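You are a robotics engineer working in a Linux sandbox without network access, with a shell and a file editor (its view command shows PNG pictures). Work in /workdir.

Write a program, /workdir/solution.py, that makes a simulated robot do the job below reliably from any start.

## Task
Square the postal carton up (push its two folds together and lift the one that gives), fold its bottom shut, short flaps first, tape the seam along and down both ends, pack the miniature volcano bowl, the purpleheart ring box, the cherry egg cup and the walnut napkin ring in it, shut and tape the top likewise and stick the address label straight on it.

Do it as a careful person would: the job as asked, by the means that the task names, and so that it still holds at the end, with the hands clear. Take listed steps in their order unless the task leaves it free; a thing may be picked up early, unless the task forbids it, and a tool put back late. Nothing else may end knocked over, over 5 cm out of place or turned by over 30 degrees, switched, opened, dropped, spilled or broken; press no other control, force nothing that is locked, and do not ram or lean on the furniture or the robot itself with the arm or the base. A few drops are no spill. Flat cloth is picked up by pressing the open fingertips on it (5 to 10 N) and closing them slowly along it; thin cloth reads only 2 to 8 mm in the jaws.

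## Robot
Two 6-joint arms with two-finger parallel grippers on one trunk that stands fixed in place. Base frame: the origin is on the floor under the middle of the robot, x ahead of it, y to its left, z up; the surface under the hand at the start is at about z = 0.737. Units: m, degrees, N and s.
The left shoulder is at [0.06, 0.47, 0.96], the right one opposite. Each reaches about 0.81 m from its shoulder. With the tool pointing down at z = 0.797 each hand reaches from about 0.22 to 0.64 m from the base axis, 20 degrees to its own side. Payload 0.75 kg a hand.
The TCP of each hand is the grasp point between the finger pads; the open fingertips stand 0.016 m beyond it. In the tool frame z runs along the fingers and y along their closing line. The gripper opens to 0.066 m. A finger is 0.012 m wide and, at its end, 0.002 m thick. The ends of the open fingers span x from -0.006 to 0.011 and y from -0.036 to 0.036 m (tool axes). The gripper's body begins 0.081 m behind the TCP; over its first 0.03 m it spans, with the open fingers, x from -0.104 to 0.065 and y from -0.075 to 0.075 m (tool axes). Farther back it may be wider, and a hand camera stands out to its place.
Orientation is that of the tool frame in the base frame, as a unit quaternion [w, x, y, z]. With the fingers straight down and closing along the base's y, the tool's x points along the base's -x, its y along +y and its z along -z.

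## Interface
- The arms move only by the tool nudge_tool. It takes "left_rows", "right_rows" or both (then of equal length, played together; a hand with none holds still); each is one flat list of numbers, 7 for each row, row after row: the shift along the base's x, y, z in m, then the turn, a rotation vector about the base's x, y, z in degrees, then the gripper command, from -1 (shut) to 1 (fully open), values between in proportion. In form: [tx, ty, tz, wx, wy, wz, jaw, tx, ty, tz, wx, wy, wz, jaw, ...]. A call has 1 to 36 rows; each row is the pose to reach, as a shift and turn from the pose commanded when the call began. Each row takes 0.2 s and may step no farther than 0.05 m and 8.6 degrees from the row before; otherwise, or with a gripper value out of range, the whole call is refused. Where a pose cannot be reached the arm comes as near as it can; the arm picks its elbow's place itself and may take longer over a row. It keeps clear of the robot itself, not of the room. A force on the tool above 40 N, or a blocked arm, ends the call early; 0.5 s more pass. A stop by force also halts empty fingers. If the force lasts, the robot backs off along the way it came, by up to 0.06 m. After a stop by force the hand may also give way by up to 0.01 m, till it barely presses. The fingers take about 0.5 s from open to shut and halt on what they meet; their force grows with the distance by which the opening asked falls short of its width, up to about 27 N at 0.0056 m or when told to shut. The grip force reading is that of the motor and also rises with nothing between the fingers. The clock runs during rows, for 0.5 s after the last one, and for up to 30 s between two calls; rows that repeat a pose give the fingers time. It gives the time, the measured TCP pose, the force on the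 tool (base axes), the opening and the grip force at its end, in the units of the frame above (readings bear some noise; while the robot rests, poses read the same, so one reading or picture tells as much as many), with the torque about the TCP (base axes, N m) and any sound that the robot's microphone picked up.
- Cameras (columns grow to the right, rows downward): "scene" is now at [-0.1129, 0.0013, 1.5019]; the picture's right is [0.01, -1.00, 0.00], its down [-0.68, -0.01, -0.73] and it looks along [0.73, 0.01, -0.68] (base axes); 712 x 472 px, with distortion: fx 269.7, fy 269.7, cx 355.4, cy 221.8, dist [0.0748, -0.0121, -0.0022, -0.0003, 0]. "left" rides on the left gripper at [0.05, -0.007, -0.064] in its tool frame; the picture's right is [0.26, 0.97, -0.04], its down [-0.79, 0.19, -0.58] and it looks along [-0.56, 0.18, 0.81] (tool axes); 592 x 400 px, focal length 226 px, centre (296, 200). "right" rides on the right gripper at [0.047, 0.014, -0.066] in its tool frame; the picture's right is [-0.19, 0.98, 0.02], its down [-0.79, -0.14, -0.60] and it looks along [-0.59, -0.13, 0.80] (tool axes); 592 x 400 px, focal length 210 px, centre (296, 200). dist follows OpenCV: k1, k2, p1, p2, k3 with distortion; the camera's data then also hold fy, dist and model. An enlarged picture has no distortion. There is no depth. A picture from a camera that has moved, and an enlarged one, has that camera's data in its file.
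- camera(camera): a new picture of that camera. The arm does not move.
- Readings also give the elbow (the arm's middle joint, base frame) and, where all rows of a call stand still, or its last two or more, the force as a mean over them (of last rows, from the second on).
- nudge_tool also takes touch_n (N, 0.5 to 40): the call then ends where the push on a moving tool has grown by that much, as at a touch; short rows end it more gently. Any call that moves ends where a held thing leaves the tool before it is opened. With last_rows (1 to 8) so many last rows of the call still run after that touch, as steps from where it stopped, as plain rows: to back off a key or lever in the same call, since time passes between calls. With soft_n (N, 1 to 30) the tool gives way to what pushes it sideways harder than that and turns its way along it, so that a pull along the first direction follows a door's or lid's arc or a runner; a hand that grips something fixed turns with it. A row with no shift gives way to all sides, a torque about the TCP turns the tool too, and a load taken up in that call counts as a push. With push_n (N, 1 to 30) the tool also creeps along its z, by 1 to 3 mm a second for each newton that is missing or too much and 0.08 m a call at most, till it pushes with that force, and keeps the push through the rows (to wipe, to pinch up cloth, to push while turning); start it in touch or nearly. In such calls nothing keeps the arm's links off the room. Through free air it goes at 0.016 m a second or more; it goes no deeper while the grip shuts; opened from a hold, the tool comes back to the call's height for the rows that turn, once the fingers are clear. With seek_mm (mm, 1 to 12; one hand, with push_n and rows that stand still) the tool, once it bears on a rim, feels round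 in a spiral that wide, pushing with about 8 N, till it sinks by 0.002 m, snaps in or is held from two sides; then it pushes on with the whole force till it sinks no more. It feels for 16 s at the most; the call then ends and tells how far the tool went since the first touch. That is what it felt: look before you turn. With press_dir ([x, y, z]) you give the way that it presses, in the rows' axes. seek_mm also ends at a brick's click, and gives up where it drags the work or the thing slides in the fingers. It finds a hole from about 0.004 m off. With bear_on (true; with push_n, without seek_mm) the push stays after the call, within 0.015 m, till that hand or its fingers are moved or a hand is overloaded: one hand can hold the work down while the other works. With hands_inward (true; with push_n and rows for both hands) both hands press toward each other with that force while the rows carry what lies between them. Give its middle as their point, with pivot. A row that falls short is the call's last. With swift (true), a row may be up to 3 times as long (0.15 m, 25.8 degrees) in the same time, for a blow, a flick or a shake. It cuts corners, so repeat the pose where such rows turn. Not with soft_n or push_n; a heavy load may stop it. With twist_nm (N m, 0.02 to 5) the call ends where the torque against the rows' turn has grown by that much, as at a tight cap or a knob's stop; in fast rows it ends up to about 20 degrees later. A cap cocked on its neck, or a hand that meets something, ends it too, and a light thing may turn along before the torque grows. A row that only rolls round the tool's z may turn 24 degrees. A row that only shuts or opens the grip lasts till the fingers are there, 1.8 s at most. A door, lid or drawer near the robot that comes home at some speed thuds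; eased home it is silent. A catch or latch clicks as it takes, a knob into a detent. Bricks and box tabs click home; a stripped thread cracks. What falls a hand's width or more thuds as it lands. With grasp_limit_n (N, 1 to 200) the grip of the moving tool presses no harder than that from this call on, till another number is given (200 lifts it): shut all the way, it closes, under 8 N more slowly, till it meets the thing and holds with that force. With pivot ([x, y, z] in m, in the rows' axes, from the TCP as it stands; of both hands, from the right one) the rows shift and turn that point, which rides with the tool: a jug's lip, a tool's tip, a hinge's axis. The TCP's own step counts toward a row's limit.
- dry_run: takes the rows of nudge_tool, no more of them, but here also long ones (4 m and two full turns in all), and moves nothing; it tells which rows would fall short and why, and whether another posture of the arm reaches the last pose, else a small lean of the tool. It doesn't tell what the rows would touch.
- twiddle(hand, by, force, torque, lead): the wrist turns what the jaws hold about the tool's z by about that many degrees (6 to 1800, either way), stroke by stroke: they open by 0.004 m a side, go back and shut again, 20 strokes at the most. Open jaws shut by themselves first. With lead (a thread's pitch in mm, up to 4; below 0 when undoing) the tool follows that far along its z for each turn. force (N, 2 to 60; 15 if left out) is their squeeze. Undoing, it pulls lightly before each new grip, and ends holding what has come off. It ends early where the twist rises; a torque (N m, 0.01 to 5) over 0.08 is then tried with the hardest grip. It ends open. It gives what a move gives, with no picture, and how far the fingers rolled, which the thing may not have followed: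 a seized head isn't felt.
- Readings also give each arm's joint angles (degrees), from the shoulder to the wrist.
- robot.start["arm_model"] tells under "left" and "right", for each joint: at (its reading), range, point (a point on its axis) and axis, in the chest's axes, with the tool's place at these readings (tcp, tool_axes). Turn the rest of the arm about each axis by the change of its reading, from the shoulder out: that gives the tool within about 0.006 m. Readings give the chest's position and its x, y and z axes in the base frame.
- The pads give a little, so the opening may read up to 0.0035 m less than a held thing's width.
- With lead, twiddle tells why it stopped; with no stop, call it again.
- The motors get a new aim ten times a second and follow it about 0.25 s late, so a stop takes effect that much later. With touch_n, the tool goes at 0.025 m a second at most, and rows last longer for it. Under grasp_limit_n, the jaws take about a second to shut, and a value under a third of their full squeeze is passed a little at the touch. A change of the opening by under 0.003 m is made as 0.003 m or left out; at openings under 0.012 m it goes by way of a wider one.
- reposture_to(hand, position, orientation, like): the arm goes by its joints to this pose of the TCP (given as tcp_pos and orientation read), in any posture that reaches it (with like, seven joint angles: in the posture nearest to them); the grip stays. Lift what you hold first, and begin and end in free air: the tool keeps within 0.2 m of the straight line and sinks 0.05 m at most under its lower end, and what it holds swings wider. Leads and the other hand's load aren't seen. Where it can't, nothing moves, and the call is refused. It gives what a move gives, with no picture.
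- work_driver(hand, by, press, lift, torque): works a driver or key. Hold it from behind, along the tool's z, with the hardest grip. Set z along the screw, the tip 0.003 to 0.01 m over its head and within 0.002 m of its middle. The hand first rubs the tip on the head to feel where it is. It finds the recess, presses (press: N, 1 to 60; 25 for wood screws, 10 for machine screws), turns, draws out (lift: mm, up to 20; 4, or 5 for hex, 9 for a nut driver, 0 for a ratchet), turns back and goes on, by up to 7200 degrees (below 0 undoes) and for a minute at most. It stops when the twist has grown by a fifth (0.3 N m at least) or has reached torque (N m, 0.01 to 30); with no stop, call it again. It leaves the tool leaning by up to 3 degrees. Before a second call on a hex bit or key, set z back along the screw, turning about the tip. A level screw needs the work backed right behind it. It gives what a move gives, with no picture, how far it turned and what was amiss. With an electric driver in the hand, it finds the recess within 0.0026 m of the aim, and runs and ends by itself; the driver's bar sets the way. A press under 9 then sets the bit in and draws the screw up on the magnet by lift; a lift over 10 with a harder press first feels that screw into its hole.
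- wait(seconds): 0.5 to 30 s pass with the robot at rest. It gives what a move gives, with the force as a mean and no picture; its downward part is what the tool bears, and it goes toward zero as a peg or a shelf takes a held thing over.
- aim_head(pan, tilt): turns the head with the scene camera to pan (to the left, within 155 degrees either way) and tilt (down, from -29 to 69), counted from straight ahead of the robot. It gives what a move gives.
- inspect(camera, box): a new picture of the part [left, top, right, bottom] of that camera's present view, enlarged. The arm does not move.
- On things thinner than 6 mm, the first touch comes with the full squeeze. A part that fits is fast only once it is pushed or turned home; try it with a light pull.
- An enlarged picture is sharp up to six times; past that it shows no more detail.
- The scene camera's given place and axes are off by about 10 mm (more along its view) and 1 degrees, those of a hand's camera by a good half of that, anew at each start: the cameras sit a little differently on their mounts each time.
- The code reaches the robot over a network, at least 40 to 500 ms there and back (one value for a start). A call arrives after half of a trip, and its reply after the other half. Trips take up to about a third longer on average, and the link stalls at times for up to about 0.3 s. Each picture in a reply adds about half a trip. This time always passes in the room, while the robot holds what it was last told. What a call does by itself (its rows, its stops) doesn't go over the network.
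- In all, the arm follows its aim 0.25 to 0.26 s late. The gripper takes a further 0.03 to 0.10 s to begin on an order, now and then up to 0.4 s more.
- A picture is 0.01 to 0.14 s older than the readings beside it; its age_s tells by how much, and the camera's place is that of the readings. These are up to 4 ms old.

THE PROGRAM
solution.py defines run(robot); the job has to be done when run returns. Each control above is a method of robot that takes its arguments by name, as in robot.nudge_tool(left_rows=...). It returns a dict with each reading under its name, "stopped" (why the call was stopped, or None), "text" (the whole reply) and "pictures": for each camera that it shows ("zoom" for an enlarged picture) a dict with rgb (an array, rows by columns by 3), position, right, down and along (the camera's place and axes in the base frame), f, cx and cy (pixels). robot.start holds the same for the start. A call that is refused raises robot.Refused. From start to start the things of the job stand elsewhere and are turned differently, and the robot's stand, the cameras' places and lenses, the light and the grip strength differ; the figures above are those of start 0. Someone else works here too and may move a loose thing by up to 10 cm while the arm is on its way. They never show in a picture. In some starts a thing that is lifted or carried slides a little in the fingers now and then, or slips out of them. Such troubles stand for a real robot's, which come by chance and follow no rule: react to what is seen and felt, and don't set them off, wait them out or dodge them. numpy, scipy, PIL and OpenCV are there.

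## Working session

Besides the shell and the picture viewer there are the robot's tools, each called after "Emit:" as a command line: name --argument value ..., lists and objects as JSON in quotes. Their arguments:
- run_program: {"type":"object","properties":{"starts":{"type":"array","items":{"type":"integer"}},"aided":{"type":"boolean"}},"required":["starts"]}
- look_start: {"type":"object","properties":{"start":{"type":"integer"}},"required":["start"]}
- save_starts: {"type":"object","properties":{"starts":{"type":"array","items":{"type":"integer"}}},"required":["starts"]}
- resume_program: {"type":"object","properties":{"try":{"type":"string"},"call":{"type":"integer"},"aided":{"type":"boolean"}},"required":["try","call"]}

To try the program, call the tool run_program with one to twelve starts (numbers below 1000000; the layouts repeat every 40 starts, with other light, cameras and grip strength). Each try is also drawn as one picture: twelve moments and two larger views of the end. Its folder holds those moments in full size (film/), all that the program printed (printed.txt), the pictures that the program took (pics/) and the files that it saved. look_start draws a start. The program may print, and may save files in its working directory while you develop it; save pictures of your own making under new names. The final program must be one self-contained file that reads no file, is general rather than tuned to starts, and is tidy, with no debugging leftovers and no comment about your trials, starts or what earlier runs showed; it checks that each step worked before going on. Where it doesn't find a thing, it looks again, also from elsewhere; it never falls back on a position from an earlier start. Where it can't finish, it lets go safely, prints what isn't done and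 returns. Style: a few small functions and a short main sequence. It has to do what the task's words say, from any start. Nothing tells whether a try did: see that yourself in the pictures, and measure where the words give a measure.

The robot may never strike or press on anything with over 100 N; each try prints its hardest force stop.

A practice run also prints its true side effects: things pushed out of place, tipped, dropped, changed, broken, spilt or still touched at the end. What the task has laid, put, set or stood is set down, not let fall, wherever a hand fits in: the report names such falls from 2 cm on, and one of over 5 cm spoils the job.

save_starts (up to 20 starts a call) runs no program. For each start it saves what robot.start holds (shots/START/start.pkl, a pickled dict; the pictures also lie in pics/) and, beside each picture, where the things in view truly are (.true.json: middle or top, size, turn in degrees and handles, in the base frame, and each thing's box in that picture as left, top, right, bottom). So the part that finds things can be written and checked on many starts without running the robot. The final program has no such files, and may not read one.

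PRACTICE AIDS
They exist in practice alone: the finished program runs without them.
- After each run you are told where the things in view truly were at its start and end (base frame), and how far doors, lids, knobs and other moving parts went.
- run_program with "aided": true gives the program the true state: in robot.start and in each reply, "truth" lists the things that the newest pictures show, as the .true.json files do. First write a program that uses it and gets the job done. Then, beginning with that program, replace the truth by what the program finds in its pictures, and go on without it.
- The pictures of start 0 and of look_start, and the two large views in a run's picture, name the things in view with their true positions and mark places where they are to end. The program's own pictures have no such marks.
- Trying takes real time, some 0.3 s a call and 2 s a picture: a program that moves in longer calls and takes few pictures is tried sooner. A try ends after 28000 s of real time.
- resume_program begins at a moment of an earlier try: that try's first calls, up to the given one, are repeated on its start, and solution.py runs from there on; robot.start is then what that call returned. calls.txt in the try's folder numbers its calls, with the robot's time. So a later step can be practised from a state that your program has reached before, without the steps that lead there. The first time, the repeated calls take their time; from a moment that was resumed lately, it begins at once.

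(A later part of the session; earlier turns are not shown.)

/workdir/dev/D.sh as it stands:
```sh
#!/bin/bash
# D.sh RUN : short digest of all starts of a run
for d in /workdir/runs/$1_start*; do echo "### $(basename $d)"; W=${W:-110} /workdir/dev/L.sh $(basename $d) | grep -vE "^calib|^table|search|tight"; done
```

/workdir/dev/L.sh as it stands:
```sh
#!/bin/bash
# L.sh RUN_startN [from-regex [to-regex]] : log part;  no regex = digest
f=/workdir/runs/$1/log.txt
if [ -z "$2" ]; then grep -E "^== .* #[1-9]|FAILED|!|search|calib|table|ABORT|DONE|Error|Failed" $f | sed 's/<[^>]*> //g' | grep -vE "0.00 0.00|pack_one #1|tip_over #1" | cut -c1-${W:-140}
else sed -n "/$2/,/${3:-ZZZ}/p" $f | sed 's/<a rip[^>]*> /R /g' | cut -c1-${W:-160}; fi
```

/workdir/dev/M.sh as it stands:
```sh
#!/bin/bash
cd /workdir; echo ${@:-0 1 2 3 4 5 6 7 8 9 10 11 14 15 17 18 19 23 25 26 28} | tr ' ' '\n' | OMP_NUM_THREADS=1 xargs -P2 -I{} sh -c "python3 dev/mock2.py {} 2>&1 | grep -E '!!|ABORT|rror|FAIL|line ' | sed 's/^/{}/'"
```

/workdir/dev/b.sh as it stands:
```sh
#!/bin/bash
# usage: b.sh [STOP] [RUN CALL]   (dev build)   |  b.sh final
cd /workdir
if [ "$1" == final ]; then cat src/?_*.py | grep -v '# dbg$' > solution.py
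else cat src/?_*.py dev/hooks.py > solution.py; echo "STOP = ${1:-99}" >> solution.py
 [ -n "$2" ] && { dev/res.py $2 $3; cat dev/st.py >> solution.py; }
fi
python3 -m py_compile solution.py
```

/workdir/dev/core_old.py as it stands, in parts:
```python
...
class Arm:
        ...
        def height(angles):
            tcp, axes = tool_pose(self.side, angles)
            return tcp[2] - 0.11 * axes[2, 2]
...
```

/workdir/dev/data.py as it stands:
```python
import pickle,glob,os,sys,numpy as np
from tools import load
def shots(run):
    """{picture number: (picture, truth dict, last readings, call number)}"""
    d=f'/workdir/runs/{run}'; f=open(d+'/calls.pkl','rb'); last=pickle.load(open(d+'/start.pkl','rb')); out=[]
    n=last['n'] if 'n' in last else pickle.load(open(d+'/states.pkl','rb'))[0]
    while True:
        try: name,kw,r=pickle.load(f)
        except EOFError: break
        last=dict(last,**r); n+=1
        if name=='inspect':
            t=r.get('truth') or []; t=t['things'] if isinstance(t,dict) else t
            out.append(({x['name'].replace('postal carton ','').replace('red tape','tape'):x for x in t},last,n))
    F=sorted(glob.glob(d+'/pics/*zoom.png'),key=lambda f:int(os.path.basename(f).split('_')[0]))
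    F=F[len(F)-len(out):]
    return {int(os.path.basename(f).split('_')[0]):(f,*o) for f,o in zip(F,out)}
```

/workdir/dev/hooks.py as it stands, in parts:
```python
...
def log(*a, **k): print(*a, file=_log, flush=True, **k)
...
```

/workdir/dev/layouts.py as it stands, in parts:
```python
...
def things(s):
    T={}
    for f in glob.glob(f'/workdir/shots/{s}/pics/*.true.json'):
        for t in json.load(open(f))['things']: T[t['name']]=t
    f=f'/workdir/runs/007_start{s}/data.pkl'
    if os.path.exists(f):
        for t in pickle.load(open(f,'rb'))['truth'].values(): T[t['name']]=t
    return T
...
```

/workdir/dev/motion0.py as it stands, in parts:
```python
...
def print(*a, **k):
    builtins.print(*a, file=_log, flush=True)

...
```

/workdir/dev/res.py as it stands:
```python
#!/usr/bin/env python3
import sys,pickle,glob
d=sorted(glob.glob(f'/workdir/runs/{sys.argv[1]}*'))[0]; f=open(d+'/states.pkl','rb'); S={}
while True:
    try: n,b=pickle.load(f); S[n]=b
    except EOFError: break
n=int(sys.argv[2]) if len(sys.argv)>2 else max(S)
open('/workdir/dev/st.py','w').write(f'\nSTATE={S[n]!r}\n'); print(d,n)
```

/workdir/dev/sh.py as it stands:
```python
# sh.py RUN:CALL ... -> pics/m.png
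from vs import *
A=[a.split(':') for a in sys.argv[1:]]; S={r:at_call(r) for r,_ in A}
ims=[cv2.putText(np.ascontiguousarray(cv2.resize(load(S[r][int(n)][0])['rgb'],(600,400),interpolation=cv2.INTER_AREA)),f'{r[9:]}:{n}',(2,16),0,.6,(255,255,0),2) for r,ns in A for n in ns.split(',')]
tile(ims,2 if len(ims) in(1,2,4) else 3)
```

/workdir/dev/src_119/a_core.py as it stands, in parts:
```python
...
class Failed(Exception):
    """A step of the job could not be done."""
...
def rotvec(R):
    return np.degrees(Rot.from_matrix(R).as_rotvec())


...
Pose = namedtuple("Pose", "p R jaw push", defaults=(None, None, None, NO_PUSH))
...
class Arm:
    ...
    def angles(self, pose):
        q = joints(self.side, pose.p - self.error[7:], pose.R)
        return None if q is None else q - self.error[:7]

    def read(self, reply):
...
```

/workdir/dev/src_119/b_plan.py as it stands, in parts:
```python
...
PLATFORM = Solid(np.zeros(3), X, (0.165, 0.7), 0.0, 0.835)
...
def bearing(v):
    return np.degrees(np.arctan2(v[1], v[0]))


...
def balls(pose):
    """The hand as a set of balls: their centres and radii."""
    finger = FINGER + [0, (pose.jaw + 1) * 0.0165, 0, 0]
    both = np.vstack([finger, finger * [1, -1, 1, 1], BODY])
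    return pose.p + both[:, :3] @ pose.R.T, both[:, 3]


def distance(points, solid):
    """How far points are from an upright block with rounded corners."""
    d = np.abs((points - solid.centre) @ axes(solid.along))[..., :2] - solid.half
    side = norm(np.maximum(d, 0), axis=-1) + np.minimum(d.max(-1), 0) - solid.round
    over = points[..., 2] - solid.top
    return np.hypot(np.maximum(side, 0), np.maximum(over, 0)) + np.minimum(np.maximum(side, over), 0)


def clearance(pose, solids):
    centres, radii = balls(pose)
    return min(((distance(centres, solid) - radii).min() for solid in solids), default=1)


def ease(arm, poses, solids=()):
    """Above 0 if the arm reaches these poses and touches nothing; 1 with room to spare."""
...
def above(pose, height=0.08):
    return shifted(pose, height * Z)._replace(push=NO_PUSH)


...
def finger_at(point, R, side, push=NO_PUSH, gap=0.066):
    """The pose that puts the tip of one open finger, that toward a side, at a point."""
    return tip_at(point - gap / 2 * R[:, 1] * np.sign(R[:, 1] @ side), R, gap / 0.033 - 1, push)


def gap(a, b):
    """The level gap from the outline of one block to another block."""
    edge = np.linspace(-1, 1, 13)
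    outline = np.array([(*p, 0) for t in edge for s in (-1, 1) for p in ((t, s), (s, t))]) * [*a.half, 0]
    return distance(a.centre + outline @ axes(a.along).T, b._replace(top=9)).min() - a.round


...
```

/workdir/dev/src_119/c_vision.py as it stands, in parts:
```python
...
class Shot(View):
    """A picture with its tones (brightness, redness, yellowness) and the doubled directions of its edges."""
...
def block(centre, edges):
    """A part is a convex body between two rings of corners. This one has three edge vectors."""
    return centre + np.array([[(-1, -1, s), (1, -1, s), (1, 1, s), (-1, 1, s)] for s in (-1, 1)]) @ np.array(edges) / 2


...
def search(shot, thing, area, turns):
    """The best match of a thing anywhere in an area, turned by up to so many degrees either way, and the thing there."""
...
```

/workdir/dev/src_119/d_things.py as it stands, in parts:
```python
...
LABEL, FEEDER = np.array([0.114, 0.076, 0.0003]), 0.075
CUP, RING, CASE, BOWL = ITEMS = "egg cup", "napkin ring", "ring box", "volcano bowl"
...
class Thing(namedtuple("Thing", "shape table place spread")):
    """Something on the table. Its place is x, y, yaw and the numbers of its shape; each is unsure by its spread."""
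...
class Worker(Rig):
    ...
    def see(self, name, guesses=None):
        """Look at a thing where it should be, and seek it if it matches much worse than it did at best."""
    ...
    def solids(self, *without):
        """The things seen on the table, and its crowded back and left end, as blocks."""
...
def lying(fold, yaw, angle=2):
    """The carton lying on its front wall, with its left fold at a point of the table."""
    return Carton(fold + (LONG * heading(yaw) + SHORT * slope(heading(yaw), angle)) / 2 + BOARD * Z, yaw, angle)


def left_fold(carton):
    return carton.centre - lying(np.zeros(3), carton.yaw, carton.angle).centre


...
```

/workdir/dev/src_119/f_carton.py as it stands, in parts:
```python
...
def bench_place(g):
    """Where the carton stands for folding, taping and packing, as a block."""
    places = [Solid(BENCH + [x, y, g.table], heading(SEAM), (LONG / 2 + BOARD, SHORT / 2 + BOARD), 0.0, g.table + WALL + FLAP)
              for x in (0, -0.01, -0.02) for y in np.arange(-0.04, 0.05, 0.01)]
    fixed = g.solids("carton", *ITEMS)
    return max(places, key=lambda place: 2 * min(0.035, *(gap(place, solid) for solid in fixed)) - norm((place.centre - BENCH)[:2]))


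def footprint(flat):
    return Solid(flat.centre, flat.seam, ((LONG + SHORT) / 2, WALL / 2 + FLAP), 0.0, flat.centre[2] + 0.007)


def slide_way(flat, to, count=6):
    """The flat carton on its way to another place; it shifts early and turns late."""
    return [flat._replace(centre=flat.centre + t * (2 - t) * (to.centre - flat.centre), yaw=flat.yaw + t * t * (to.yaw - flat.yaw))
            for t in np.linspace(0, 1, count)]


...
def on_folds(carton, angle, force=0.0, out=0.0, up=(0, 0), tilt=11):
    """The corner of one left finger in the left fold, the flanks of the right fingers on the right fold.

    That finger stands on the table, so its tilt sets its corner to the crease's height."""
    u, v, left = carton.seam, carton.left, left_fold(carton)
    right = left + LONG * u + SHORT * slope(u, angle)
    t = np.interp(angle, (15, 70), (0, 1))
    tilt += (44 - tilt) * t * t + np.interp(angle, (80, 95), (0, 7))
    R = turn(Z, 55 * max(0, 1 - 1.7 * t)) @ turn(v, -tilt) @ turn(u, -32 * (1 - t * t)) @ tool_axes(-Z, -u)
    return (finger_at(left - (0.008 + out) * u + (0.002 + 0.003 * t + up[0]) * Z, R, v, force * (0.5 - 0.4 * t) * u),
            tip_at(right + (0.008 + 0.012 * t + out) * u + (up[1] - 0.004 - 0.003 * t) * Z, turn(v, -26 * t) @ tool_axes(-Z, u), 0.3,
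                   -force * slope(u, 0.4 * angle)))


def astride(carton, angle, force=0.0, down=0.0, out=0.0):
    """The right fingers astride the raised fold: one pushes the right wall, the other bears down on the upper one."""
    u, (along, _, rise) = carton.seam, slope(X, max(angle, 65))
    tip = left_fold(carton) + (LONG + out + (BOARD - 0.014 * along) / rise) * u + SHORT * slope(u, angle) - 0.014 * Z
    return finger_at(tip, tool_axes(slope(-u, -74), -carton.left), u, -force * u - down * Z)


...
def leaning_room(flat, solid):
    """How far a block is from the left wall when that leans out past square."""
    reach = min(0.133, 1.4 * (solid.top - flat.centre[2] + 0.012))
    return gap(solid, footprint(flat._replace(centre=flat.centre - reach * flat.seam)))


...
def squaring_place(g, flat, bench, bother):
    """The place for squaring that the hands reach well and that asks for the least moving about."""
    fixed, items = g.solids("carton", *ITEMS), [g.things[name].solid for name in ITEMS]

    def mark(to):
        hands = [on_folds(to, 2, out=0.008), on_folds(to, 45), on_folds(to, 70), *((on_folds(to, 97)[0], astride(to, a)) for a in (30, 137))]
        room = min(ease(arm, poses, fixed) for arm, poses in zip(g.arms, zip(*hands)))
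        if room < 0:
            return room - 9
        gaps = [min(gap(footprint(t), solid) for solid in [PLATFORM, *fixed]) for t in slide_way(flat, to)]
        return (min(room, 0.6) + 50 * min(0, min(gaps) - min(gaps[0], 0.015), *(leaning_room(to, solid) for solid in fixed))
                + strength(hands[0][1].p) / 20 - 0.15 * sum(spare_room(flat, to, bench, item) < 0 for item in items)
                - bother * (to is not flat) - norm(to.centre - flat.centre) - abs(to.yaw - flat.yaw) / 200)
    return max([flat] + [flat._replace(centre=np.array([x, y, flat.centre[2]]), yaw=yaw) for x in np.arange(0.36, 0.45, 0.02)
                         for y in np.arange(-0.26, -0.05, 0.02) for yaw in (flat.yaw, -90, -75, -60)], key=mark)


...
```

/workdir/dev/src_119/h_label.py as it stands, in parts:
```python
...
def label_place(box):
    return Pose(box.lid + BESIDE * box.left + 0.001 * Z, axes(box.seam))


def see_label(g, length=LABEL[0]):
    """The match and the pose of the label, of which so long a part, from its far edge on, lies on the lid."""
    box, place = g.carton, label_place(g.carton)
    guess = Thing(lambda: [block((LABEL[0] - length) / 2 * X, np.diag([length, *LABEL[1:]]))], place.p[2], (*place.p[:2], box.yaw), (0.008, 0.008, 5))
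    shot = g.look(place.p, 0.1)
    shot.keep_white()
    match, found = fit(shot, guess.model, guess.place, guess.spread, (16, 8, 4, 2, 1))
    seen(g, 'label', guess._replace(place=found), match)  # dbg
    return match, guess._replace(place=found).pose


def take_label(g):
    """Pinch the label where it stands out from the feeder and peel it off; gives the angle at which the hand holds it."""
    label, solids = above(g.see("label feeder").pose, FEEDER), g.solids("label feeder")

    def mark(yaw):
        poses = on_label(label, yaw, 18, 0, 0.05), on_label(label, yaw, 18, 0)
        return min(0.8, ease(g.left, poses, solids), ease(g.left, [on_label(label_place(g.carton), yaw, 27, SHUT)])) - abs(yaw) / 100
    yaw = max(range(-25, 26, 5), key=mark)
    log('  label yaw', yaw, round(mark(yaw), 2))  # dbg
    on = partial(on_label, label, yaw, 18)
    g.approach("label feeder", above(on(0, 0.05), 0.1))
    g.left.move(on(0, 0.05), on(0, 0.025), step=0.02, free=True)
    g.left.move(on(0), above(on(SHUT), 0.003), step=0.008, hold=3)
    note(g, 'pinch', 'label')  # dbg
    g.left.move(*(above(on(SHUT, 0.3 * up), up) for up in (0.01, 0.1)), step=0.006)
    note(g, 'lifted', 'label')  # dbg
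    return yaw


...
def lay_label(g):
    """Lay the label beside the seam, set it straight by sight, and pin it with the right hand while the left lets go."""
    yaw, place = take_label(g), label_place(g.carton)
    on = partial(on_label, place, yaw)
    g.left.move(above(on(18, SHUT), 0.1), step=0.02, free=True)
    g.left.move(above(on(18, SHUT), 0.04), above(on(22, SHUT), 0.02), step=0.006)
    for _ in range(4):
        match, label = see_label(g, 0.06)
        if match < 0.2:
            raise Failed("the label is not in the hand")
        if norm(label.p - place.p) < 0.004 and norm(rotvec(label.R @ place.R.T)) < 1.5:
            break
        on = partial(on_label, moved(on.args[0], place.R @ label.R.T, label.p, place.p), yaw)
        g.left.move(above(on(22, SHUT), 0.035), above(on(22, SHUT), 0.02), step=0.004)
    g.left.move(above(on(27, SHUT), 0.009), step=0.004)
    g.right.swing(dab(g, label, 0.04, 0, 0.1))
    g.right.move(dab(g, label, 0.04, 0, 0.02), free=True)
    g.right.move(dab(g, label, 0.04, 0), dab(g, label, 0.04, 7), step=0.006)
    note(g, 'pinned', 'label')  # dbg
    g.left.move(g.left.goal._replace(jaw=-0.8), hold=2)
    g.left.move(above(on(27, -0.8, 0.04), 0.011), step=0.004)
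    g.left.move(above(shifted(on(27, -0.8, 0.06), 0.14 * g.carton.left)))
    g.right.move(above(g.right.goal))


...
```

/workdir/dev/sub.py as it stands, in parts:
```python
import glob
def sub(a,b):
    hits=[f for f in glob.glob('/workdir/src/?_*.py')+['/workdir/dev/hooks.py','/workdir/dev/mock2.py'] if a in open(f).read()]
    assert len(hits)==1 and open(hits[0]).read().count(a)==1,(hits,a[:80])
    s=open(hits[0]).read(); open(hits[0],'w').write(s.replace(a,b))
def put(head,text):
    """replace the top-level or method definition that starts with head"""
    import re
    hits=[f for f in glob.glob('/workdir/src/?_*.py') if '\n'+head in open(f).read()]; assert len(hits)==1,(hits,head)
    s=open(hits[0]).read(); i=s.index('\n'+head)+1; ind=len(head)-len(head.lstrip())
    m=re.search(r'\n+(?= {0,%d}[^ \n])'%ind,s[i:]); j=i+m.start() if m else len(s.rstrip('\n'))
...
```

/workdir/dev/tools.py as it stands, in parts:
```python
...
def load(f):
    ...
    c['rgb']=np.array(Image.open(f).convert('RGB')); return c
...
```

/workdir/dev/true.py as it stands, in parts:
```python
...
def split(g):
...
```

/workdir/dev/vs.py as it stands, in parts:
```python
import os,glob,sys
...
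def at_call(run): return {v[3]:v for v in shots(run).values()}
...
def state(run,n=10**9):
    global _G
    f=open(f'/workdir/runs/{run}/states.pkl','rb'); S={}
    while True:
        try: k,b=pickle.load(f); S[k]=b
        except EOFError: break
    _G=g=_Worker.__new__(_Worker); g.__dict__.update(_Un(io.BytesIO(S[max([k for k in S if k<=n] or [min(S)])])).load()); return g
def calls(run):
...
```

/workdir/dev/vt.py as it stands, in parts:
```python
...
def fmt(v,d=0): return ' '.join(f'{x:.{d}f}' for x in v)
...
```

```bash
cd /workdir/dev && export OMP_NUM_THREADS=1 && sed -n '/place 391/,/place 382/p' ../runs/120_start335/log.txt | cut -c1-150; sed -n '/== 10 pack_one #0/,/== 10 pack_one #1/p' ../runs/120_start335/log.txt | cut -c1-150; cat > t_h.py <<'E'
from vs import *
run='120_start335'; g=state(run,570); C=calls(run)
for n in map(int,sys.argv[1:]):
    g.left.read(C[n][2]); a=g.left; p=Pose(a.p,a.R,1)
    print(n,C[n][0],fmt((a.tip-g.table*Z)*1000),'x',fmt(a.R[:,0]*100),'z',fmt(a.R[:,2]*100),'F',fmt(a.force))
    c,r=balls(p)
    for s in g.solids(BOWL):
        d=distance(c,s)-r; k=d.argmin()
        if d[k]<.04: print('   ',fmt(s.centre*1000),f'top {(s.top-g.table)*1000:.0f} d {d[k]*1000:.0f}',fmt((c[k]-p.p)@p.R*1000))
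    print('  label corners in tool',[fmt((q-p.p)@p.R*1000) for q in g.things['label feeder'].parts[0][1]])
E
python3 t_h.py 568 569 570
```

```text
  place 391 -143 -60 -> 380 -120 -75 bench 400 -125 746
  193 volcano bowl 0.49 279 125 67 | e -5 -3 yaw -111
  shift volcano bowl left 279 125 746 -> 440 170 746 0 -141 -106 -105 -95 -88 -81 ease 100 -20 -0.98
  197 volcano bowl 0.49 279 125 63 | e -5 -3 yaw -111
  200 grip: 281 132 752 yaw -117 tilt 0 z -4 16 tip 277 127 3 | l -3 0 -3 F 0 1 2 g 44
  205 put: 446 177 756 yaw -116 tilt 1 z -1 21 tip 443 172 8 | l 2 1 3 F 2 -0 5 g 44
  209 volcano bowl 0.47 440 174 66 | e -6 -4 yaw -116
  slide -4 -25 -97 0
  211 carton 0.44 391 -143 -60 2 -0 0 -0 0 | e -5 -2 yaw -60 tilt 0 a 2 
  216 carton 0.54 382 -117 -70 2 0 0 -0 -0 | e ? yaw -70 tilt 0 a -1 
  place 382 -117 -70 -> 380 -120 -75 bench 400 -125 746
== 10 pack_one #0 call 562 t 1077 cpu 115
  563 volcano bowl 0.47 440 174 65 | e -6 -4 yaw -116
  pack volcano bowl -900
  shift volcano bowl left 440 174 746 -> 280 100 746 0 49 49 49 50 50 50 50 51 51 51 51 51 ease -3 100 -1.00
  !! resync left 3 -0 24
  569 volcano bowl 0.46 440 174 66 | e -6 -4 yaw -116
  ! 570 stopped in row 2 (left hand): the force on the tool passed its limit at 54 N (the readings are from after the stop)
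  573 FAILED a move was cut short @944: 438 -47 794 yaw -19 tilt 90 a 88 bf90 tf-16 tl6 | l 1 -0 0 F -4 2 1 g 63
  581 carton 0.48 411 -122 -19 88 -16 1 -24 7 | e ? yaw -19 tilt 90 a -1 tb-24
== 10 pack_one #1 call 581 t 1107 cpu 119
568 nudge_tool 441 170 73 x 42 90 -9 z -1 -10 -100 F -13 10 29
    494 72 821 top 75 d 38 -7 37 0
    525 72 746 top 72 d 20 -4 34 14
    511 211 841 top 109 d 9 11 45 -35
  label corners in tool ['-125 53 27', '-78 157 25', '-9 125 18', '-57 21 19']
569 inspect 441 170 73 x 42 90 -9 z -1 -10 -100 F -13 10 29
    494 72 821 top 75 d 38 -7 37 0
    525 72 746 top 72 d 20 -4 34 14
    511 211 841 top 109 d 9 11 45 -35
  label corners in tool ['-125 53 27', '-78 157 25', '-9 125 18', '-57 21 19']
570 nudge_tool 441 171 73 x 41 90 -9 z -2 -10 -100 F -1 2 0
    494 72 821 top 75 d 39 -7 37 -0
    525 72 746 top 72 d 20 -4 34 14
    511 211 841 top 109 d 9 11 45 -35
  label corners in tool ['-125 53 27', '-78 157 25', '-9 126 18', '-56 22 20']
```

```bash
cd /workdir/dev && export OMP_NUM_THREADS=1 && cat > t_mv.py <<'E'
from vs import *
run=sys.argv[1]; C=calls(run)
for key in sys.argv[2:]:
    last=None
    for n,(name,kw,r) in C.items():
        t=r.get('truth') or []; t=t['things'] if isinstance(t,dict) else t
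        for x in t:
            if key in x['name']:
                c=np.array(x['centre'])
                if last is not None and norm(c-last[1])>.003: print(key,f"{last[0]}..{n}: {fmt((c-last[1])*1000)}")
                last=n,c
E
python3 t_mv.py 120_start335 "address label" "hex key"; python3 sh.py 120_start335:205,211,569 && echo ok
```

```text
address label 243..244: 6 1 22
address label 244..245: 0 -1 -5
address label 245..246: -6 0 -17
address label 248..249: -8 26 2
address label 250..251: 7 24 2
ok
```

View /workdir/pics/m.png

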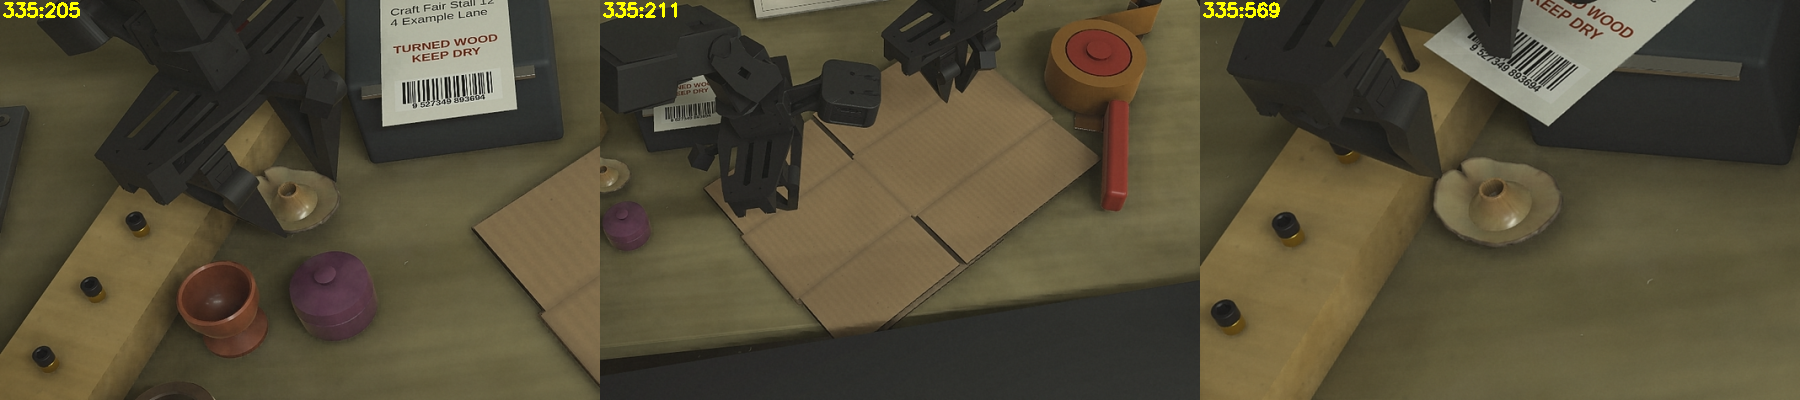

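```bash
cd /workdir/dev && export OMP_NUM_THREADS=1 && cat > t_p.py <<'E'
from vs import *
seen_={}
for f in sorted(glob.glob('/workdir/runs/1[012]*/states.pkl'),reverse=True):
    run=f.split('/')[3]; L=int(run[9:])%40
    if L in seen_ or not open(f.replace('states.pkl','log.txt')).read().startswith('calib'): continue
    if sys.argv[1:] and str(L) not in sys.argv[1:]: continue
    try: g=state(run,0)
    except Exception as e: continue
    flat=lying(left_fold(g.carton),g.carton.yaw); to=squaring_place(g,flat,bench_place(g),.17); fixed=g.solids('carton',*ITEMS)
    seen_[L]=f"{L}: {fmt(to.centre[:2]*1000)} {to.yaw:.0f} x{left_fold(to)[0]*1000:.0f} lean{1000*min(leaning_room(to,s) for s in fixed):.0f} fp{1000*min(gap(footprint(to),s) for s in fixed):.0f} pl{1000*clearance(on_folds(to,97)[0],[PLATFORM]):.0f}"
for L in sorted(seen_): print(seen_[L])
E
time python3 t_p.py > /tmp/p0.txt; python3 - <<'E'
from sub import *
sub('''    That finger stands on the table, so its tilt sets its corner to the crease's height."""''','''    That finger stands on the table, so its tilt sets its corner to the crease's height. Near the robot's body its hand narrows."""''')
sub('''    return (finger_at(left - (0.008 + out) * u + (0.002 + 0.003 * t + up[0]) * Z, R, v, force * (0.5 - 0.4 * t) * u),
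''','''    opening = 0.066 - t * np.clip(2 * (0.325 - left[0]), 0, 0.044)
    return (finger_at(left - (0.008 + out) * u + (0.002 + 0.003 * t + up[0]) * Z, R, v, force * (0.5 - 0.4 * t) * u, opening),
''')
sub("for yaw in (flat.yaw, -90, -75, -60)]","for yaw in (flat.yaw, -90, -75, -70, -60)]")
E
python3 t_p.py > /tmp/p1.txt; paste -d'|' /tmp/p0.txt /tmp/p1.txt | awk -F'|' '{split($1,a," "); split($2,b," "); if ($1!=$2 || $1 ~ /lean-|fp-|x3[01]/) print}'
```

```text
2: 360 -140 -86 x346 lean-4 fp-10 pl62|2: 360 -140 -86 x346 lean-4 fp-10 pl62
11: 400 -180 -90 x400 lean-1 fp25 pl124|11: 400 -180 -90 x400 lean-1 fp25 pl124
13: 380 -160 -75 x333 lean10 fp11 pl32|13: 360 -160 -75 x313 lean29 fp31 pl23
15: 380 -120 -75 x333 lean-30 fp-23 pl32|15: 360 -120 -75 x313 lean-11 fp-5 pl23
17: 360 -140 -90 x360 lean7 fp48 pl84|17: 360 -140 -75 x313 lean75 fp66 pl23
20: 380 -240 -90 x380 lean18 fp-2 pl104|20: 380 -240 -90 x380 lean18 fp-2 pl104
25: 360 -100 -79 x327 lean16 fp35 pl32|25: 360 -100 -75 x313 lean37 fp42 pl23
31: 360 -260 -90 x360 lean-34 fp10 pl84|31: 360 -260 -90 x360 lean-34 fp10 pl84
34: 360 -120 -90 x360 lean31 fp-4 pl84|34: 360 -120 -90 x360 lean31 fp-4 pl84
real	1m6.764s
user	1m6.705s
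sys	0m0.032s
```

```bash
cd /workdir/dev && export OMP_NUM_THREADS=1 && python3 - <<'E'
from sub import *
sub("for yaw in (flat.yaw, -90, -75, -70, -60)]","for yaw in (flat.yaw, -90, -75, -60)]")
sub("50 * min(0, min(gaps) - min(gaps[0], 0.015), *(leaning_room(to, solid) for solid in fixed))","50 * min(0, min(gaps) - min(gaps[0], 0.015), *(2 * leaning_room(to, solid) for solid in fixed))")
sub('''def see_label(g, length=LABEL[0]):
    """The match and the pose of the label, of which so long a part, from its far edge on, lies on the lid."""
    box, place = g.carton, label_place(g.carton)
    guess = Thing(lambda: [block((LABEL[0] - length) / 2 * X, np.diag([length, *LABEL[1:]]))], place.p[2], (*place.p[:2], box.yaw), (0.008, 0.008, 5))
''','''def see_label(g, place=None, length=LABEL[0]):
    """The match and the pose of the label at a place, or else on the lid. So long a part of it, from its far edge on, lies there."""
    place, flat_part = place or label_place(g.carton), block((LABEL[0] - length) / 2 * X, np.diag([length, *LABEL[1:]]))
    guess = Thing(lambda: [flat_part], place.p[2], (*place.p[:2], bearing(place.R[:, 0])), (0.008, 0.008, 5))
''')
sub("see_label(g, 0.06)","see_label(g, length=0.06)")
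sub('''    label, solids = above(g.see("label feeder").pose, FEEDER), g.solids("label feeder")
''','''    (match, label), solids = see_label(g, above(g.see("label feeder").pose, FEEDER)), g.solids("label feeder")
    if match < 0.3:
        raise Failed("the label is not on the feeder")
''')
E
python3 t_p.py > /tmp/p1.txt; paste -d'|' /tmp/p0.txt /tmp/p1.txt | awk -F'|' '$1!=$2'
cat > t_l.py <<'E'
from vs import *
import re
for f in sorted(glob.glob('/workdir/runs/120*/log.txt')):
    run=f.split('/')[3]; T=open(f).read(); m=re.search(r'== 14 lay_label #0 call (\d+)',T)
    if not m: continue
    n=int(m[1]); g=state(run,n); S=at_call(run); g.look=lambda *a: Shot(load(S[n+1][0]),g.head.error); seen=lambda *a:0
    p=above(g.things['label feeder'].pose,FEEDER); match,l=see_label(g,p); t=[v for k,v in S[n+1][1].items() if k=='label']
    print(run,f'{match:.2f}',fmt((l.p-p.p)*1000),fmt(rotvec(l.R@p.R.T)),'| true-feeder',t and fmt((np.array(t[0]['centre'])-p.p)*1000))
E
python3 t_l.py
```

```text
2: 360 -140 -86 x346 lean-4 fp-10 pl62|2: 360 -100 -75 x313 lean32 fp30 pl23
11: 400 -180 -90 x400 lean-1 fp25 pl124|11: 360 -180 -90 x360 lean39 fp41 pl84
13: 380 -160 -75 x333 lean10 fp11 pl32|13: 360 -160 -75 x313 lean29 fp31 pl23
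15: 380 -120 -75 x333 lean-30 fp-23 pl32|15: 360 -120 -75 x313 lean-11 fp-5 pl23
17: 360 -140 -90 x360 lean7 fp48 pl84|17: 360 -140 -75 x313 lean75 fp66 pl23
25: 360 -100 -79 x327 lean16 fp35 pl32|25: 360 -100 -75 x313 lean37 fp42 pl23
31: 360 -260 -90 x360 lean-34 fp10 pl84|31: 360 -160 -75 x313 lean-7 fp-6 pl23Traceback (most recent call last):
  File "/workdir/dev/t_l.py", line 7, in <module>
    p=above(g.things['label feeder'].pose,FEEDER); match,l=see_label(g,p); t=[v for k,v in S[n+1][1].items() if k=='label']
                                                           ~~~~~~~~~^^^^^
  File "<string>", line 1608, in see_label
  File "<string>", line 1810, in seen
AttributeError: 'Worker' object has no attribute 'truth'
```

```bash
cd /workdir/dev && export OMP_NUM_THREADS=1 && python3 - <<'E'
from sub import *
sub("*(2 * leaning_room(to, solid) for solid in fixed))","*(leaning_room(to, solid) for solid in fixed))")
E
sed -i 's/seen=lambda \*a:0/g.truth={}; g.n=0/' t_l.py; python3 t_l.py; cat > t_q.py <<'E'
from vs import *
g=state('120_start335',0); flat=lying(left_fold(g.carton),g.carton.yaw); fixed=g.solids('carton',*ITEMS)
for x,y,yaw in ((.36,-.12,-75),(.36,-.14,-75),(.35,-.12,-75),(.35,-.13,-76),(.34,-.12,-78),(.36,-.12,-72)):
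    to=flat._replace(centre=np.array([x,y,flat.centre[2]]),yaw=yaw)
    hands = [on_folds(to, 2, out=0.008), on_folds(to, 45), on_folds(to, 70), *((on_folds(to, 97)[0], astride(to, a)) for a in (30, 137))]
    print(x,y,yaw,[round(ease(arm, poses, fixed),2) for arm, poses in zip(g.arms, zip(*hands))],'gaps',fmt([1000*min(gap(footprint(t), s) for s in [PLATFORM, *fixed]) for t in slide_way(flat, to)]),'lean',round(1000*min(leaning_room(to,s) for s in fixed)),'q5',fmt([g.left.angles(h[0])[5] for h in hands]))
E
python3 t_q.py
```

```text
120_start262 0.89 -0 0 0 0 0 -0 | true-feeder 3 4 -3
120_start320 0.90 -0 -0 0 0 0 -0 | true-feeder 1 1 -1
120_start322 0.91 -0 -0 0 0 0 -0 | true-feeder 3 5 -1
120_start324 0.86 -0 0 0 0 0 -0 | true-feeder 10 1 0
120_start327 0.88 -0 -0 0 0 0 -0 | true-feeder 1 5 -4
120_start330 0.93 -0 0 0 0 0 -0 | true-feeder -1 -3 -0
120_start333 0.92 0 0 0 0 0 -0 | true-feeder 4 0 1
120_start336 0.89 -0 0 0 0 0 -0 | true-feeder 5 1 -5
120_start339 0.95 -0 -0 0 0 0 -0 | true-feeder 8 3 -0
120_start345 0.91 0 -0 0 0 0 -0 | true-feeder 6 -1 1
120_start351 0.92 -0 0 0 0 0 -0 | true-feeder 1 -4 1
0.36 -0.12 -75 [np.float64(0.58), 1.0] gaps 36 28 31 -5 -16 -5 lean -11 q5 23 41 22 33 33
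0.36 -0.14 -75 [np.float64(0.39), np.float64(0.11)] gaps 36 35 34 -5 -16 -3 lean -6 q5 23 42 20 31 31
0.35 -0.12 -75 [np.float64(0.61), 1.0] gaps 36 28 27 -14 -26 5 lean -1 q5 22 40 22 34 34
0.35 -0.13 -76 [np.float64(0.54), np.float64(0.32)] gaps 36 32 27 -14 -25 2 lean -1 q5 23 42 21 33 33
0.34 -0.12 -78 [np.float64(0.7), np.float64(0.46)] gaps 36 28 20 -23 -34 6 lean 2 q5 24 42 23 34 34
0.36 -0.12 -72 [np.float64(0.18), 1.0] gaps 36 28 30 -4 -18 1 lean -4 q5 20 39 21 33 33
```

```bash
cd /workdir
dev/b.sh && OMP_NUM_THREADS=1 dev/M.sh 13 15 17 25 | cut -c1-120
```

```text
15  !! near left label feeder 3 09/make_room:1100/shift_item:887/put:848
15  !! near left label feeder -1 square_up:1112/slide:984
15  !! near left label feeder -3 tip_over:1264/carry_box:1232
15  !! near left screw rack 0 tip_over:1264/carry_box:1234
15  !! near left label feeder 0 pack_one:944/shift_item:886/pick:830
15  !! near left screw rack 4 pack_one:944/shift_item:886/pick:830
```

Emit:
run_program --starts '[335,375,373,337,385,321,328,332,338,354]' --aided true

```text
start 335: the simulator could not run this start; take another

start 375: the simulator could not run this start; take another

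start 373: the simulator could not run this start; take another

start 337: the simulator could not run this start; take another

start 385: the simulator could not run this start; take another

start 321: the simulator could not run this start; take another

start 328: the simulator could not run this start; take another

start 332: the simulator could not run this start; take another

start 338: the simulator could not run this start; take another

start 354: the simulator could not run this start; take another
```

```bash
cd /workdir; ls runs | tail -12; for d in $(ls -d runs/121* 2>/dev/null | head -2); do ls $d; tail -3 $d/printed.txt $d/log.txt 2>/dev/null | cut -c1-200; done; tail -1 solution.py; python3 -m py_compile solution.py && echo compiles; df -h /workdir | tail -1; free -m | head -2; pgrep -af mock2 | head
```

```text
120_start345
120_start351
121_start321
121_start328
121_start332
121_start335
121_start337
121_start338
121_start354
121_start373
121_start375
121_start385
calls.pkl
log.txt
pics
printed.txt
solution.py
start.pkl
states.pkl
calls.pkl
log.txt
pics
printed.txt
solution.py
start.pkl
states.pkl
STOP = 99
compiles
/dev/vda        252G  4.9G   77G   7% /
               total        used        free      shared  buff/cache   available
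Mem:            3983         302        3749          13         113        3681
```

```bash
cd /workdir && for d in runs/121*; do echo "$d $(grep '^==' $d/log.txt | tail -1) | $(tail -c 150 $d/printed.txt) | $(stat -c %y $d/calls.pkl | cut -c12-19)"; done; dev/D.sh 121 | cut -c1-140 | head -40; grep -h "  place" runs/121_start{335,375,373,337,385}/log.txt | cut -c1-60; cd dev; for r in 335 375; do OMP_NUM_THREADS=1 python3 t_mv.py 121_start$r "address label" 2>&1 | tail -4; done
```

```text
runs/121_start321 == 4 tape #0 call 246 t 474 cpu 55 |  | 21:25:10
runs/121_start328 == 4 tape #0 call 229 t 421 cpu 52 |  | 21:25:09
runs/121_start332 == 4 tape #0 call 290 t 626 cpu 67 |  | 21:25:09
runs/121_start335 == 3 fold_long_flaps #0 call 328 t 632 cpu 72 |  | 21:25:09
runs/121_start337 == 4 tape #0 call 226 t 413 cpu 50 |  | 21:25:08
runs/121_start338 == 4 tape #0 call 255 t 464 cpu 58 |  | 21:25:09
runs/121_start354 == 4 tape #0 call 254 t 471 cpu 52 |  | 21:25:09
runs/121_start373 == 4 tape #0 call 317 t 631 cpu 61 |  | 21:25:08
runs/121_start375 == 3 fold_long_flaps #0 call 317 t 672 cpu 73 |  | 21:25:09
runs/121_start385 == 4 tape #0 call 236 t 459 cpu 50 |  | 21:25:09
### 121_start321
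### 121_start328
### 121_start332
  198 FAILED the carton did not open @1114: 380 -109 747 yaw -87 tilt 0 a 2  | l 2 -2 1 F 6 -6 -2 g 66 | r 0 0
== 0 square_up #1 call 206 t 398 cpu 43
  ! 272 stopped in row 28 (left hand): the held thing left the tool
### 121_start335
  156 FAILED the napkin ring was moved @1109: 386 -164 743 yaw 5 tilt 0 a -1 
== 0 square_up #1 call 164 t 273 cpu 34
### 121_start337
### 121_start338
### 121_start354
  ! 236 stopped in row 27 (left hand): the held thing left the tool
### 121_start373
### 121_start375
### 121_start385
  place 456 -159 4 -> 360 -120 -75 bench 400 -125 745
  place 456 -159 4 -> 360 -120 -75 bench 400 -125 745
  place 364 -129 -65 -> 360 -120 -75 bench 400 -125 745
  place 364 -119 -71 -> 360 -120 -75 bench 400 -125 745
  place 456 -157 4 -> 360 -120 -75 bench 400 -125 746
  place 363 -132 -64 -> 360 -120 -75 bench 400 -125 746
  place 364 -120 -72 -> 364 -120 -72 bench 400 -125 746
  place 361 -202 -94 -> 360 -160 -75 bench 400 -125 739
  place 367 -152 -80 -> 367 -152 -80 bench 400 -125 739
  place 458 -148 -92 -> 360 -140 -75 bench 400 -125 740
  place 367 -131 -77 -> 367 -131 -77 bench 400 -125 740
  place 393 -61 -80 -> 360 -100 -75 bench 400 -125 746
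  place 366 -97 -78 -> 366 -97 -78 bench 400 -125 746
```

```bash
cd /workdir; rm -rf dev/src_121; cp -r src dev/src_121; dev/b.sh final && wc -l solution.py && grep -nE "\b(log|note|note_gun|begin|open)\(|seen\(|truth|dbg|STOP|traceback|pickle" solution.py; python3 - <<'E'
import ast,builtins,symtable
src=open('/workdir/solution.py').read(); ns={}; exec(src,ns)
def walk(t):
    for s in t.get_symbols():
        if s.is_global() and s.is_referenced() and s.get_name() not in ns and not hasattr(builtins,s.get_name()): print('undefined',t.get_name(),s.get_name())
    for c in t.get_children(): walk(c)
walk(symtable.symtable(src,'s','exec'))
import re
print('unused',[n for n in ns if not n.startswith('__') and len(re.findall(r'\b'+n+r'\b',src))<2])
print('longest line',max(map(len,src.split('\n'))))
E
ls runs | grep -E "start4[0-9][0-9]$" | head
```

```text
1702 solution.py
392:        light = np.log(cv2.GaussianBlur(np.float32(picture["rgb"]), (0, 0), 1) + 8)
undefined top s
undefined top x
undefined top y
undefined top z
undefined top r
undefined top d
undefined top roll
undefined top pitch
undefined top up
unused []
longest line 153
```

Emit:
run_program --starts '[400,401,402,403,404,405,406,407,408,409,410,411]' --aided false

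```text
start 400: the program ran to its end; ended at 1367 s after 712 calls; force stops 0; side effects: none; picture: runs/122_start400/film.png
truly, at the start (base frame, m): postal carton middle [0.467, -0.113, 0.739], turned -94.0 degrees; miniature volcano bowl middle [0.357, 0.158, 0.747], turned 10.0 degrees; postal carton inside top [0.423, -0.11, 0.816], turned -94.0 degrees; purpleheart ring box middle [0.351, 0.088, 0.756], turned 14.0 degrees; cherry egg cup middle [0.471, 0.107, 0.757], turned 139.0 degrees; walnut napkin ring middle [0.294, -0.045, 0.753], turned 65.0 degrees; address label middle [0.606, 0.053, 0.812], turned -82.0 degrees; postal carton back bottom flap middle [0.369, -0.257, 0.748], turned to 0.0 degrees (shut 90.0, open 0.0); postal carton front bottom flap middle [0.379, -0.107, 0.739], turned to 0.0 degrees (shut 90.0, open 0.0); postal carton back wall middle [0.458, -0.262, 0.748], turned to 178.0 degrees (shut 90.0, open 0.0); postal carton left bottom flap middle [0.384, -0.077, 0.745], turned to 0.0 degrees (shut 90.0, open 0.0); jaw screw middle [0.425, 0.255, 0.771], turned 157.0 degrees; jaw screw middle [0.467, 0.237, 0.771], turned 157.0 degrees; postal carton left wall middle [0.469, -0.083, 0.745], turned to 2.0 degrees (shut 90.0, open 0.0); postal carton back top flap middle [0.547, -0.268, 0.748], turned to 0.0 degrees (shut 90.0, open 0.0); screw rack middle [0.509, 0.219, 0.756], turned -113.0 degrees
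truly, at the end (base frame, m): postal carton middle [0.429, -0.021, 0.789], turned -17.0 degrees; miniature volcano bowl middle [0.379, -0.052, 0.754], turned 109.0 degrees; postal carton inside top [0.406, -0.095, 0.745], turned -17.0 degrees; purpleheart ring box middle [0.438, -0.067, 0.762], turned -22.0 degrees; cherry egg cup middle [0.386, -0.118, 0.763], turned -104.0 degrees; walnut napkin ring middle [0.445, -0.145, 0.76], turned -64.0 degrees; address label middle [0.415, -0.07, 0.842], turned -105.0 degrees; dovetail jaw middle [0.389, 0.498, 0.751], turned -13.0 degrees; dovetail jaw middle [0.344, 0.587, 0.751], turned 70.0 degrees; jaw screw middle [0.425, 0.255, 0.771], turned 157.0 degrees; red tape gun middle [0.441, -0.45, 0.766], turned 3.0 degrees; dovetail jaw middle [0.489, 0.602, 0.751], turned 145.0 degrees; jaw screw middle [0.467, 0.237, 0.771], turned 157.0 degrees; postal carton back top flap middle [0.398, -0.133, 0.84], turned to 90.2 degrees (shut 90.0, open 0.0); screw rack middle [0.509, 0.219, 0.756], turned -113.0 degrees; postal carton back wall middle [0.387, -0.169, 0.79], turned to 91.4 degrees (shut 90.0, open 0.0)
truly, parts that move: postal carton back bottom flap turns from 90 (shut) to 0 (open) degrees: 0 at the start, -11 to 90.6 on the way, 90 at the end; postal carton front bottom flap turns from 90 (shut) to 0 (open) degrees: 0 at the start, -0.7 to 90.6 on the way, 90 at the end; postal carton back wall turns from 90 (shut) to 0 (open) degrees: 178 at the start, 45 to 178 on the way, 91.4 at the end; postal carton left bottom flap turns from 90 (shut) to 0 (open) degrees: 0 at the start, 0 to 156.2 on the way, 89.7 at the end; postal carton left wall turns from 90 (shut) to 0 (open) degrees: 2 at the start, 2 to 135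 on the way, 88.6 at the end; postal carton back top flap turns from 90 (shut) to 0 (open) degrees: 0 at the start, -44.2 to 90.3 on the way, 90.2 at the end; postal carton right bottom flap turns from 90 (shut) to 0 (open) degrees: -0 at the start, -0 to 155.4 on the way, 89.9 at the end; postal carton left top flap turns from 90 (shut) to 0 (open) degrees: 0 at the start, 0 to 152.9 on the way, 90 at the end
The carton is packed, taped and labelled.

start 401: the program ran to its end; ended at 1460 s after 677 calls; force stops 0; side effects: none; picture: runs/122_start401/film.png
truly, at the start (base frame, m): postal carton middle [0.474, -0.066, 0.744], turned -71.0 degrees; miniature volcano bowl middle [0.3, 0.241, 0.752], turned -43.0 degrees; postal carton inside top [0.432, -0.081, 0.821], turned -71.0 degrees; purpleheart ring box middle [0.323, 0.156, 0.764], turned -64.0 degrees; cherry egg cup middle [0.391, 0.23, 0.762], turned -84.0 degrees; walnut napkin ring middle [0.425, 0.111, 0.758], turned -93.0 degrees; address label middle [0.563, 0.174, 0.818], turned -98.0 degrees; jaw screw middle [0.397, 0.346, 0.776], turned 170.0 degrees; jaw screw middle [0.352, 0.354, 0.776], turned 170.0 degrees; red hex key middle [0.541, 0.32, 0.799], turned -100.0 degrees; jaw screw middle [0.443, 0.338, 0.776], turned 170.0 degrees; postal carton left bottom flap middle [0.384, -0.066, 0.751], turned to 0.0 degrees (shut 90.0, open 0.0); jaw screw middle [0.488, 0.329, 0.776], turned 170.0 degrees; postal carton front bottom flap middle [0.39, -0.096, 0.744], turned to 0.0 degrees (shut 90.0, open 0.0); screw rack middle [0.443, 0.338, 0.761], turned -100.0 degrees; postal carton left wall middle [0.464, -0.038, 0.751], turned to 2.0 degrees (shut 90.0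, open 0.0)
truly, at the end (base frame, m): postal carton middle [0.43, -0.02, 0.795], turned -17.0 degrees; miniature volcano bowl middle [0.381, -0.053, 0.76], turned -71.0 degrees; postal carton inside top [0.408, -0.093, 0.75], turned -17.0 degrees; purpleheart ring box middle [0.442, -0.065, 0.77], turned -114.0 degrees; cherry egg cup middle [0.395, -0.113, 0.766], turned 69.0 degrees; walnut napkin ring middle [0.447, -0.141, 0.765], turned -156.0 degrees; address label middle [0.418, -0.064, 0.847], turned -107.0 degrees; jaw screw middle [0.352, 0.354, 0.776], turned 170.0 degrees; jaw screw middle [0.397, 0.346, 0.776], turned 170.0 degrees; jaw screw middle [0.443, 0.338, 0.776], turned 170.0 degrees; dovetail jaw middle [0.319, 0.596, 0.756], turned 93.0 degrees; dovetail jaw middle [0.415, 0.542, 0.756], turned 11.0 degrees; screw rack middle [0.443, 0.338, 0.761], turned -100.0 degrees; red hex key middle [0.541, 0.32, 0.799], turned -100.0 degrees; jaw screw middle [0.488, 0.329, 0.776], turned 170.0 degrees; red tape gun middle [0.495, -0.381, 0.771], turned -15.0 degrees
truly, parts that move: postal carton left bottom flap turns from 90 (shut) to 0 (open) degrees: 0 at the start, 0 to 156.2 on the way, 89.7 at the end; postal carton front bottom flap turns from 90 (shut) to 0 (open) degrees: 0 at the start, -1.4 to 90.5 on the way, 90 at the end; postal carton left wall turns from 90 (shut) to 0 (open) degrees: 2 at the start, 2 to 135 on the way, 88.6 at the end; postal carton left top flap turns from 90 (shut) to 0 (open) degrees: 0 at the start, 0 to 153.7 on the way, 90 at the end; postal carton front top flap turns from 90 (shut) to 0 (open) degrees: 0 at the start, -36.3 to 90.3 on the way, 90.3 at the end; postal carton back wall turns from 90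 (shut) to 0 (open) degrees: 178 at the start, 45 to 178 on the way, 91.4 at the end; postal carton back bottom flap turns from 90 (shut) to 0 (open) degrees: 0 at the start, -12 to 90.5 on the way, 90 at the end; postal carton back top flap turns from 90 (shut) to 0 (open) degrees: 0 at the start, -47.1 to 90.3 on the way, 90.1 at the end
The carton is packed, taped and labelled.

start 402: the program ran to its end; ended at 1462 s after 673 calls; force stops 0; side effects: none; picture: runs/122_start402/film.png
truly, at the start (base frame, m): postal carton middle [0.393, -0.05, 0.733], turned -85.0 degrees; miniature volcano bowl middle [0.38, 0.093, 0.743], turned 91.0 degrees; postal carton inside top [0.348, -0.053, 0.81], turned -85.0 degrees; purpleheart ring box middle [0.287, 0.197, 0.753], turned 43.0 degrees; cherry egg cup middle [0.319, 0.107, 0.752], turned 112.0 degrees; walnut napkin ring middle [0.352, 0.182, 0.747], turned -61.0 degrees; address label middle [0.532, 0.149, 0.807], turned -113.0 degrees; jaw screw middle [0.333, 0.316, 0.766], turned -169.0 degrees; jaw screw middle [0.378, 0.324, 0.766], turned -169.0 degrees; red hex key middle [0.521, 0.351, 0.789], turned -79.0 degrees; jaw screw middle [0.423, 0.333, 0.766], turned -169.0 degrees; jaw screw middle [0.468, 0.341, 0.766], turned -169.0 degrees; screw rack middle [0.423, 0.333, 0.75], turned -79.0 degrees; postal carton back bottom flap middle [0.316, -0.206, 0.742], turned to 0.0 degrees (shut 90.0, open 0.0); postal carton front bottom flap middle [0.304, -0.057, 0.733], turned to 0.0 degrees (shut 90.0, open 0.0); postal carton left bottom flap middle [0.305, -0.026, 0.74], turned to 0.0 degrees (shut 90.0, open 0.0)
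truly, at the end (base frame, m): postal carton middle [0.431, -0.03, 0.784], turned -18.0 degrees; miniature volcano bowl middle [0.383, -0.059, 0.75], turned 107.0 degrees; postal carton inside top [0.408, -0.103, 0.739], turned -18.0 degrees; purpleheart ring box middle [0.443, -0.077, 0.759], turned 23.0 degrees; cherry egg cup middle [0.395, -0.122, 0.756], turned -129.0 degrees; walnut napkin ring middle [0.447, -0.147, 0.754], turned 152.0 degrees; address label middle [0.419, -0.073, 0.836], turned -107.0 degrees; jaw screw middle [0.333, 0.316, 0.766], turned -169.0 degrees; jaw screw middle [0.378, 0.324, 0.766], turned -169.0 degrees; dovetail jaw middle [0.233, 0.522, 0.745], turned -37.0 degrees; jaw screw middle [0.423, 0.333, 0.766], turned -169.0 degrees; dovetail jaw middle [0.3, 0.586, 0.745], turned 103.0 degrees; red hex key middle [0.521, 0.351, 0.789], turned -79.0 degrees; screw rack middle [0.423, 0.333, 0.75], turned -79.0 degrees; dovetail jaw middle [0.229, 0.679, 0.745], turned 109.0 degrees; dovetail jaw middle [0.48, 0.602, 0.745], turned 136.0 degrees
truly, parts that move: postal carton back bottom flap turns from 90 (shut) to 0 (open) degrees: 0 at the start, -14.4 to 90.5 on the way, 90 at the end; postal carton front bottom flap turns from 90 (shut) to 0 (open) degrees: 0 at the start, 0 to 90.5 on the way, 90 at the end; postal carton left bottom flap turns from 90 (shut) to 0 (open) degrees: 0 at the start, 0 to 153.9 on the way, 89.7 at the end; postal carton left wall turns from 90 (shut) to 0 (open) degrees: 2 at the start, 2 to 135 on the way, 88.5 at the end; postal carton left top flap turns from 90 (shut) to 0 (open) degrees: 0 at the start, 0 to 152.2 on the way, 90 at the end; postal carton front top flap turns from 90 (shut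) to 0 (open) degrees: 0 at the start, -39.6 to 90.3 on the way, 90.3 at the end; postal carton back top flap turns from 90 (shut) to 0 (open) degrees: 0 at the start, -45.5 to 90.3 on the way, 90.2 at the end; postal carton back wall turns from 90 (shut) to 0 (open) degrees: 178 at the start, 45 to 178 on the way, 91.5 at the end
The carton is packed, taped and labelled.

start 403: the program ran to its end; ended at 1515 s after 696 calls; force stops 0; side effects: none; picture: runs/122_start403/film.png
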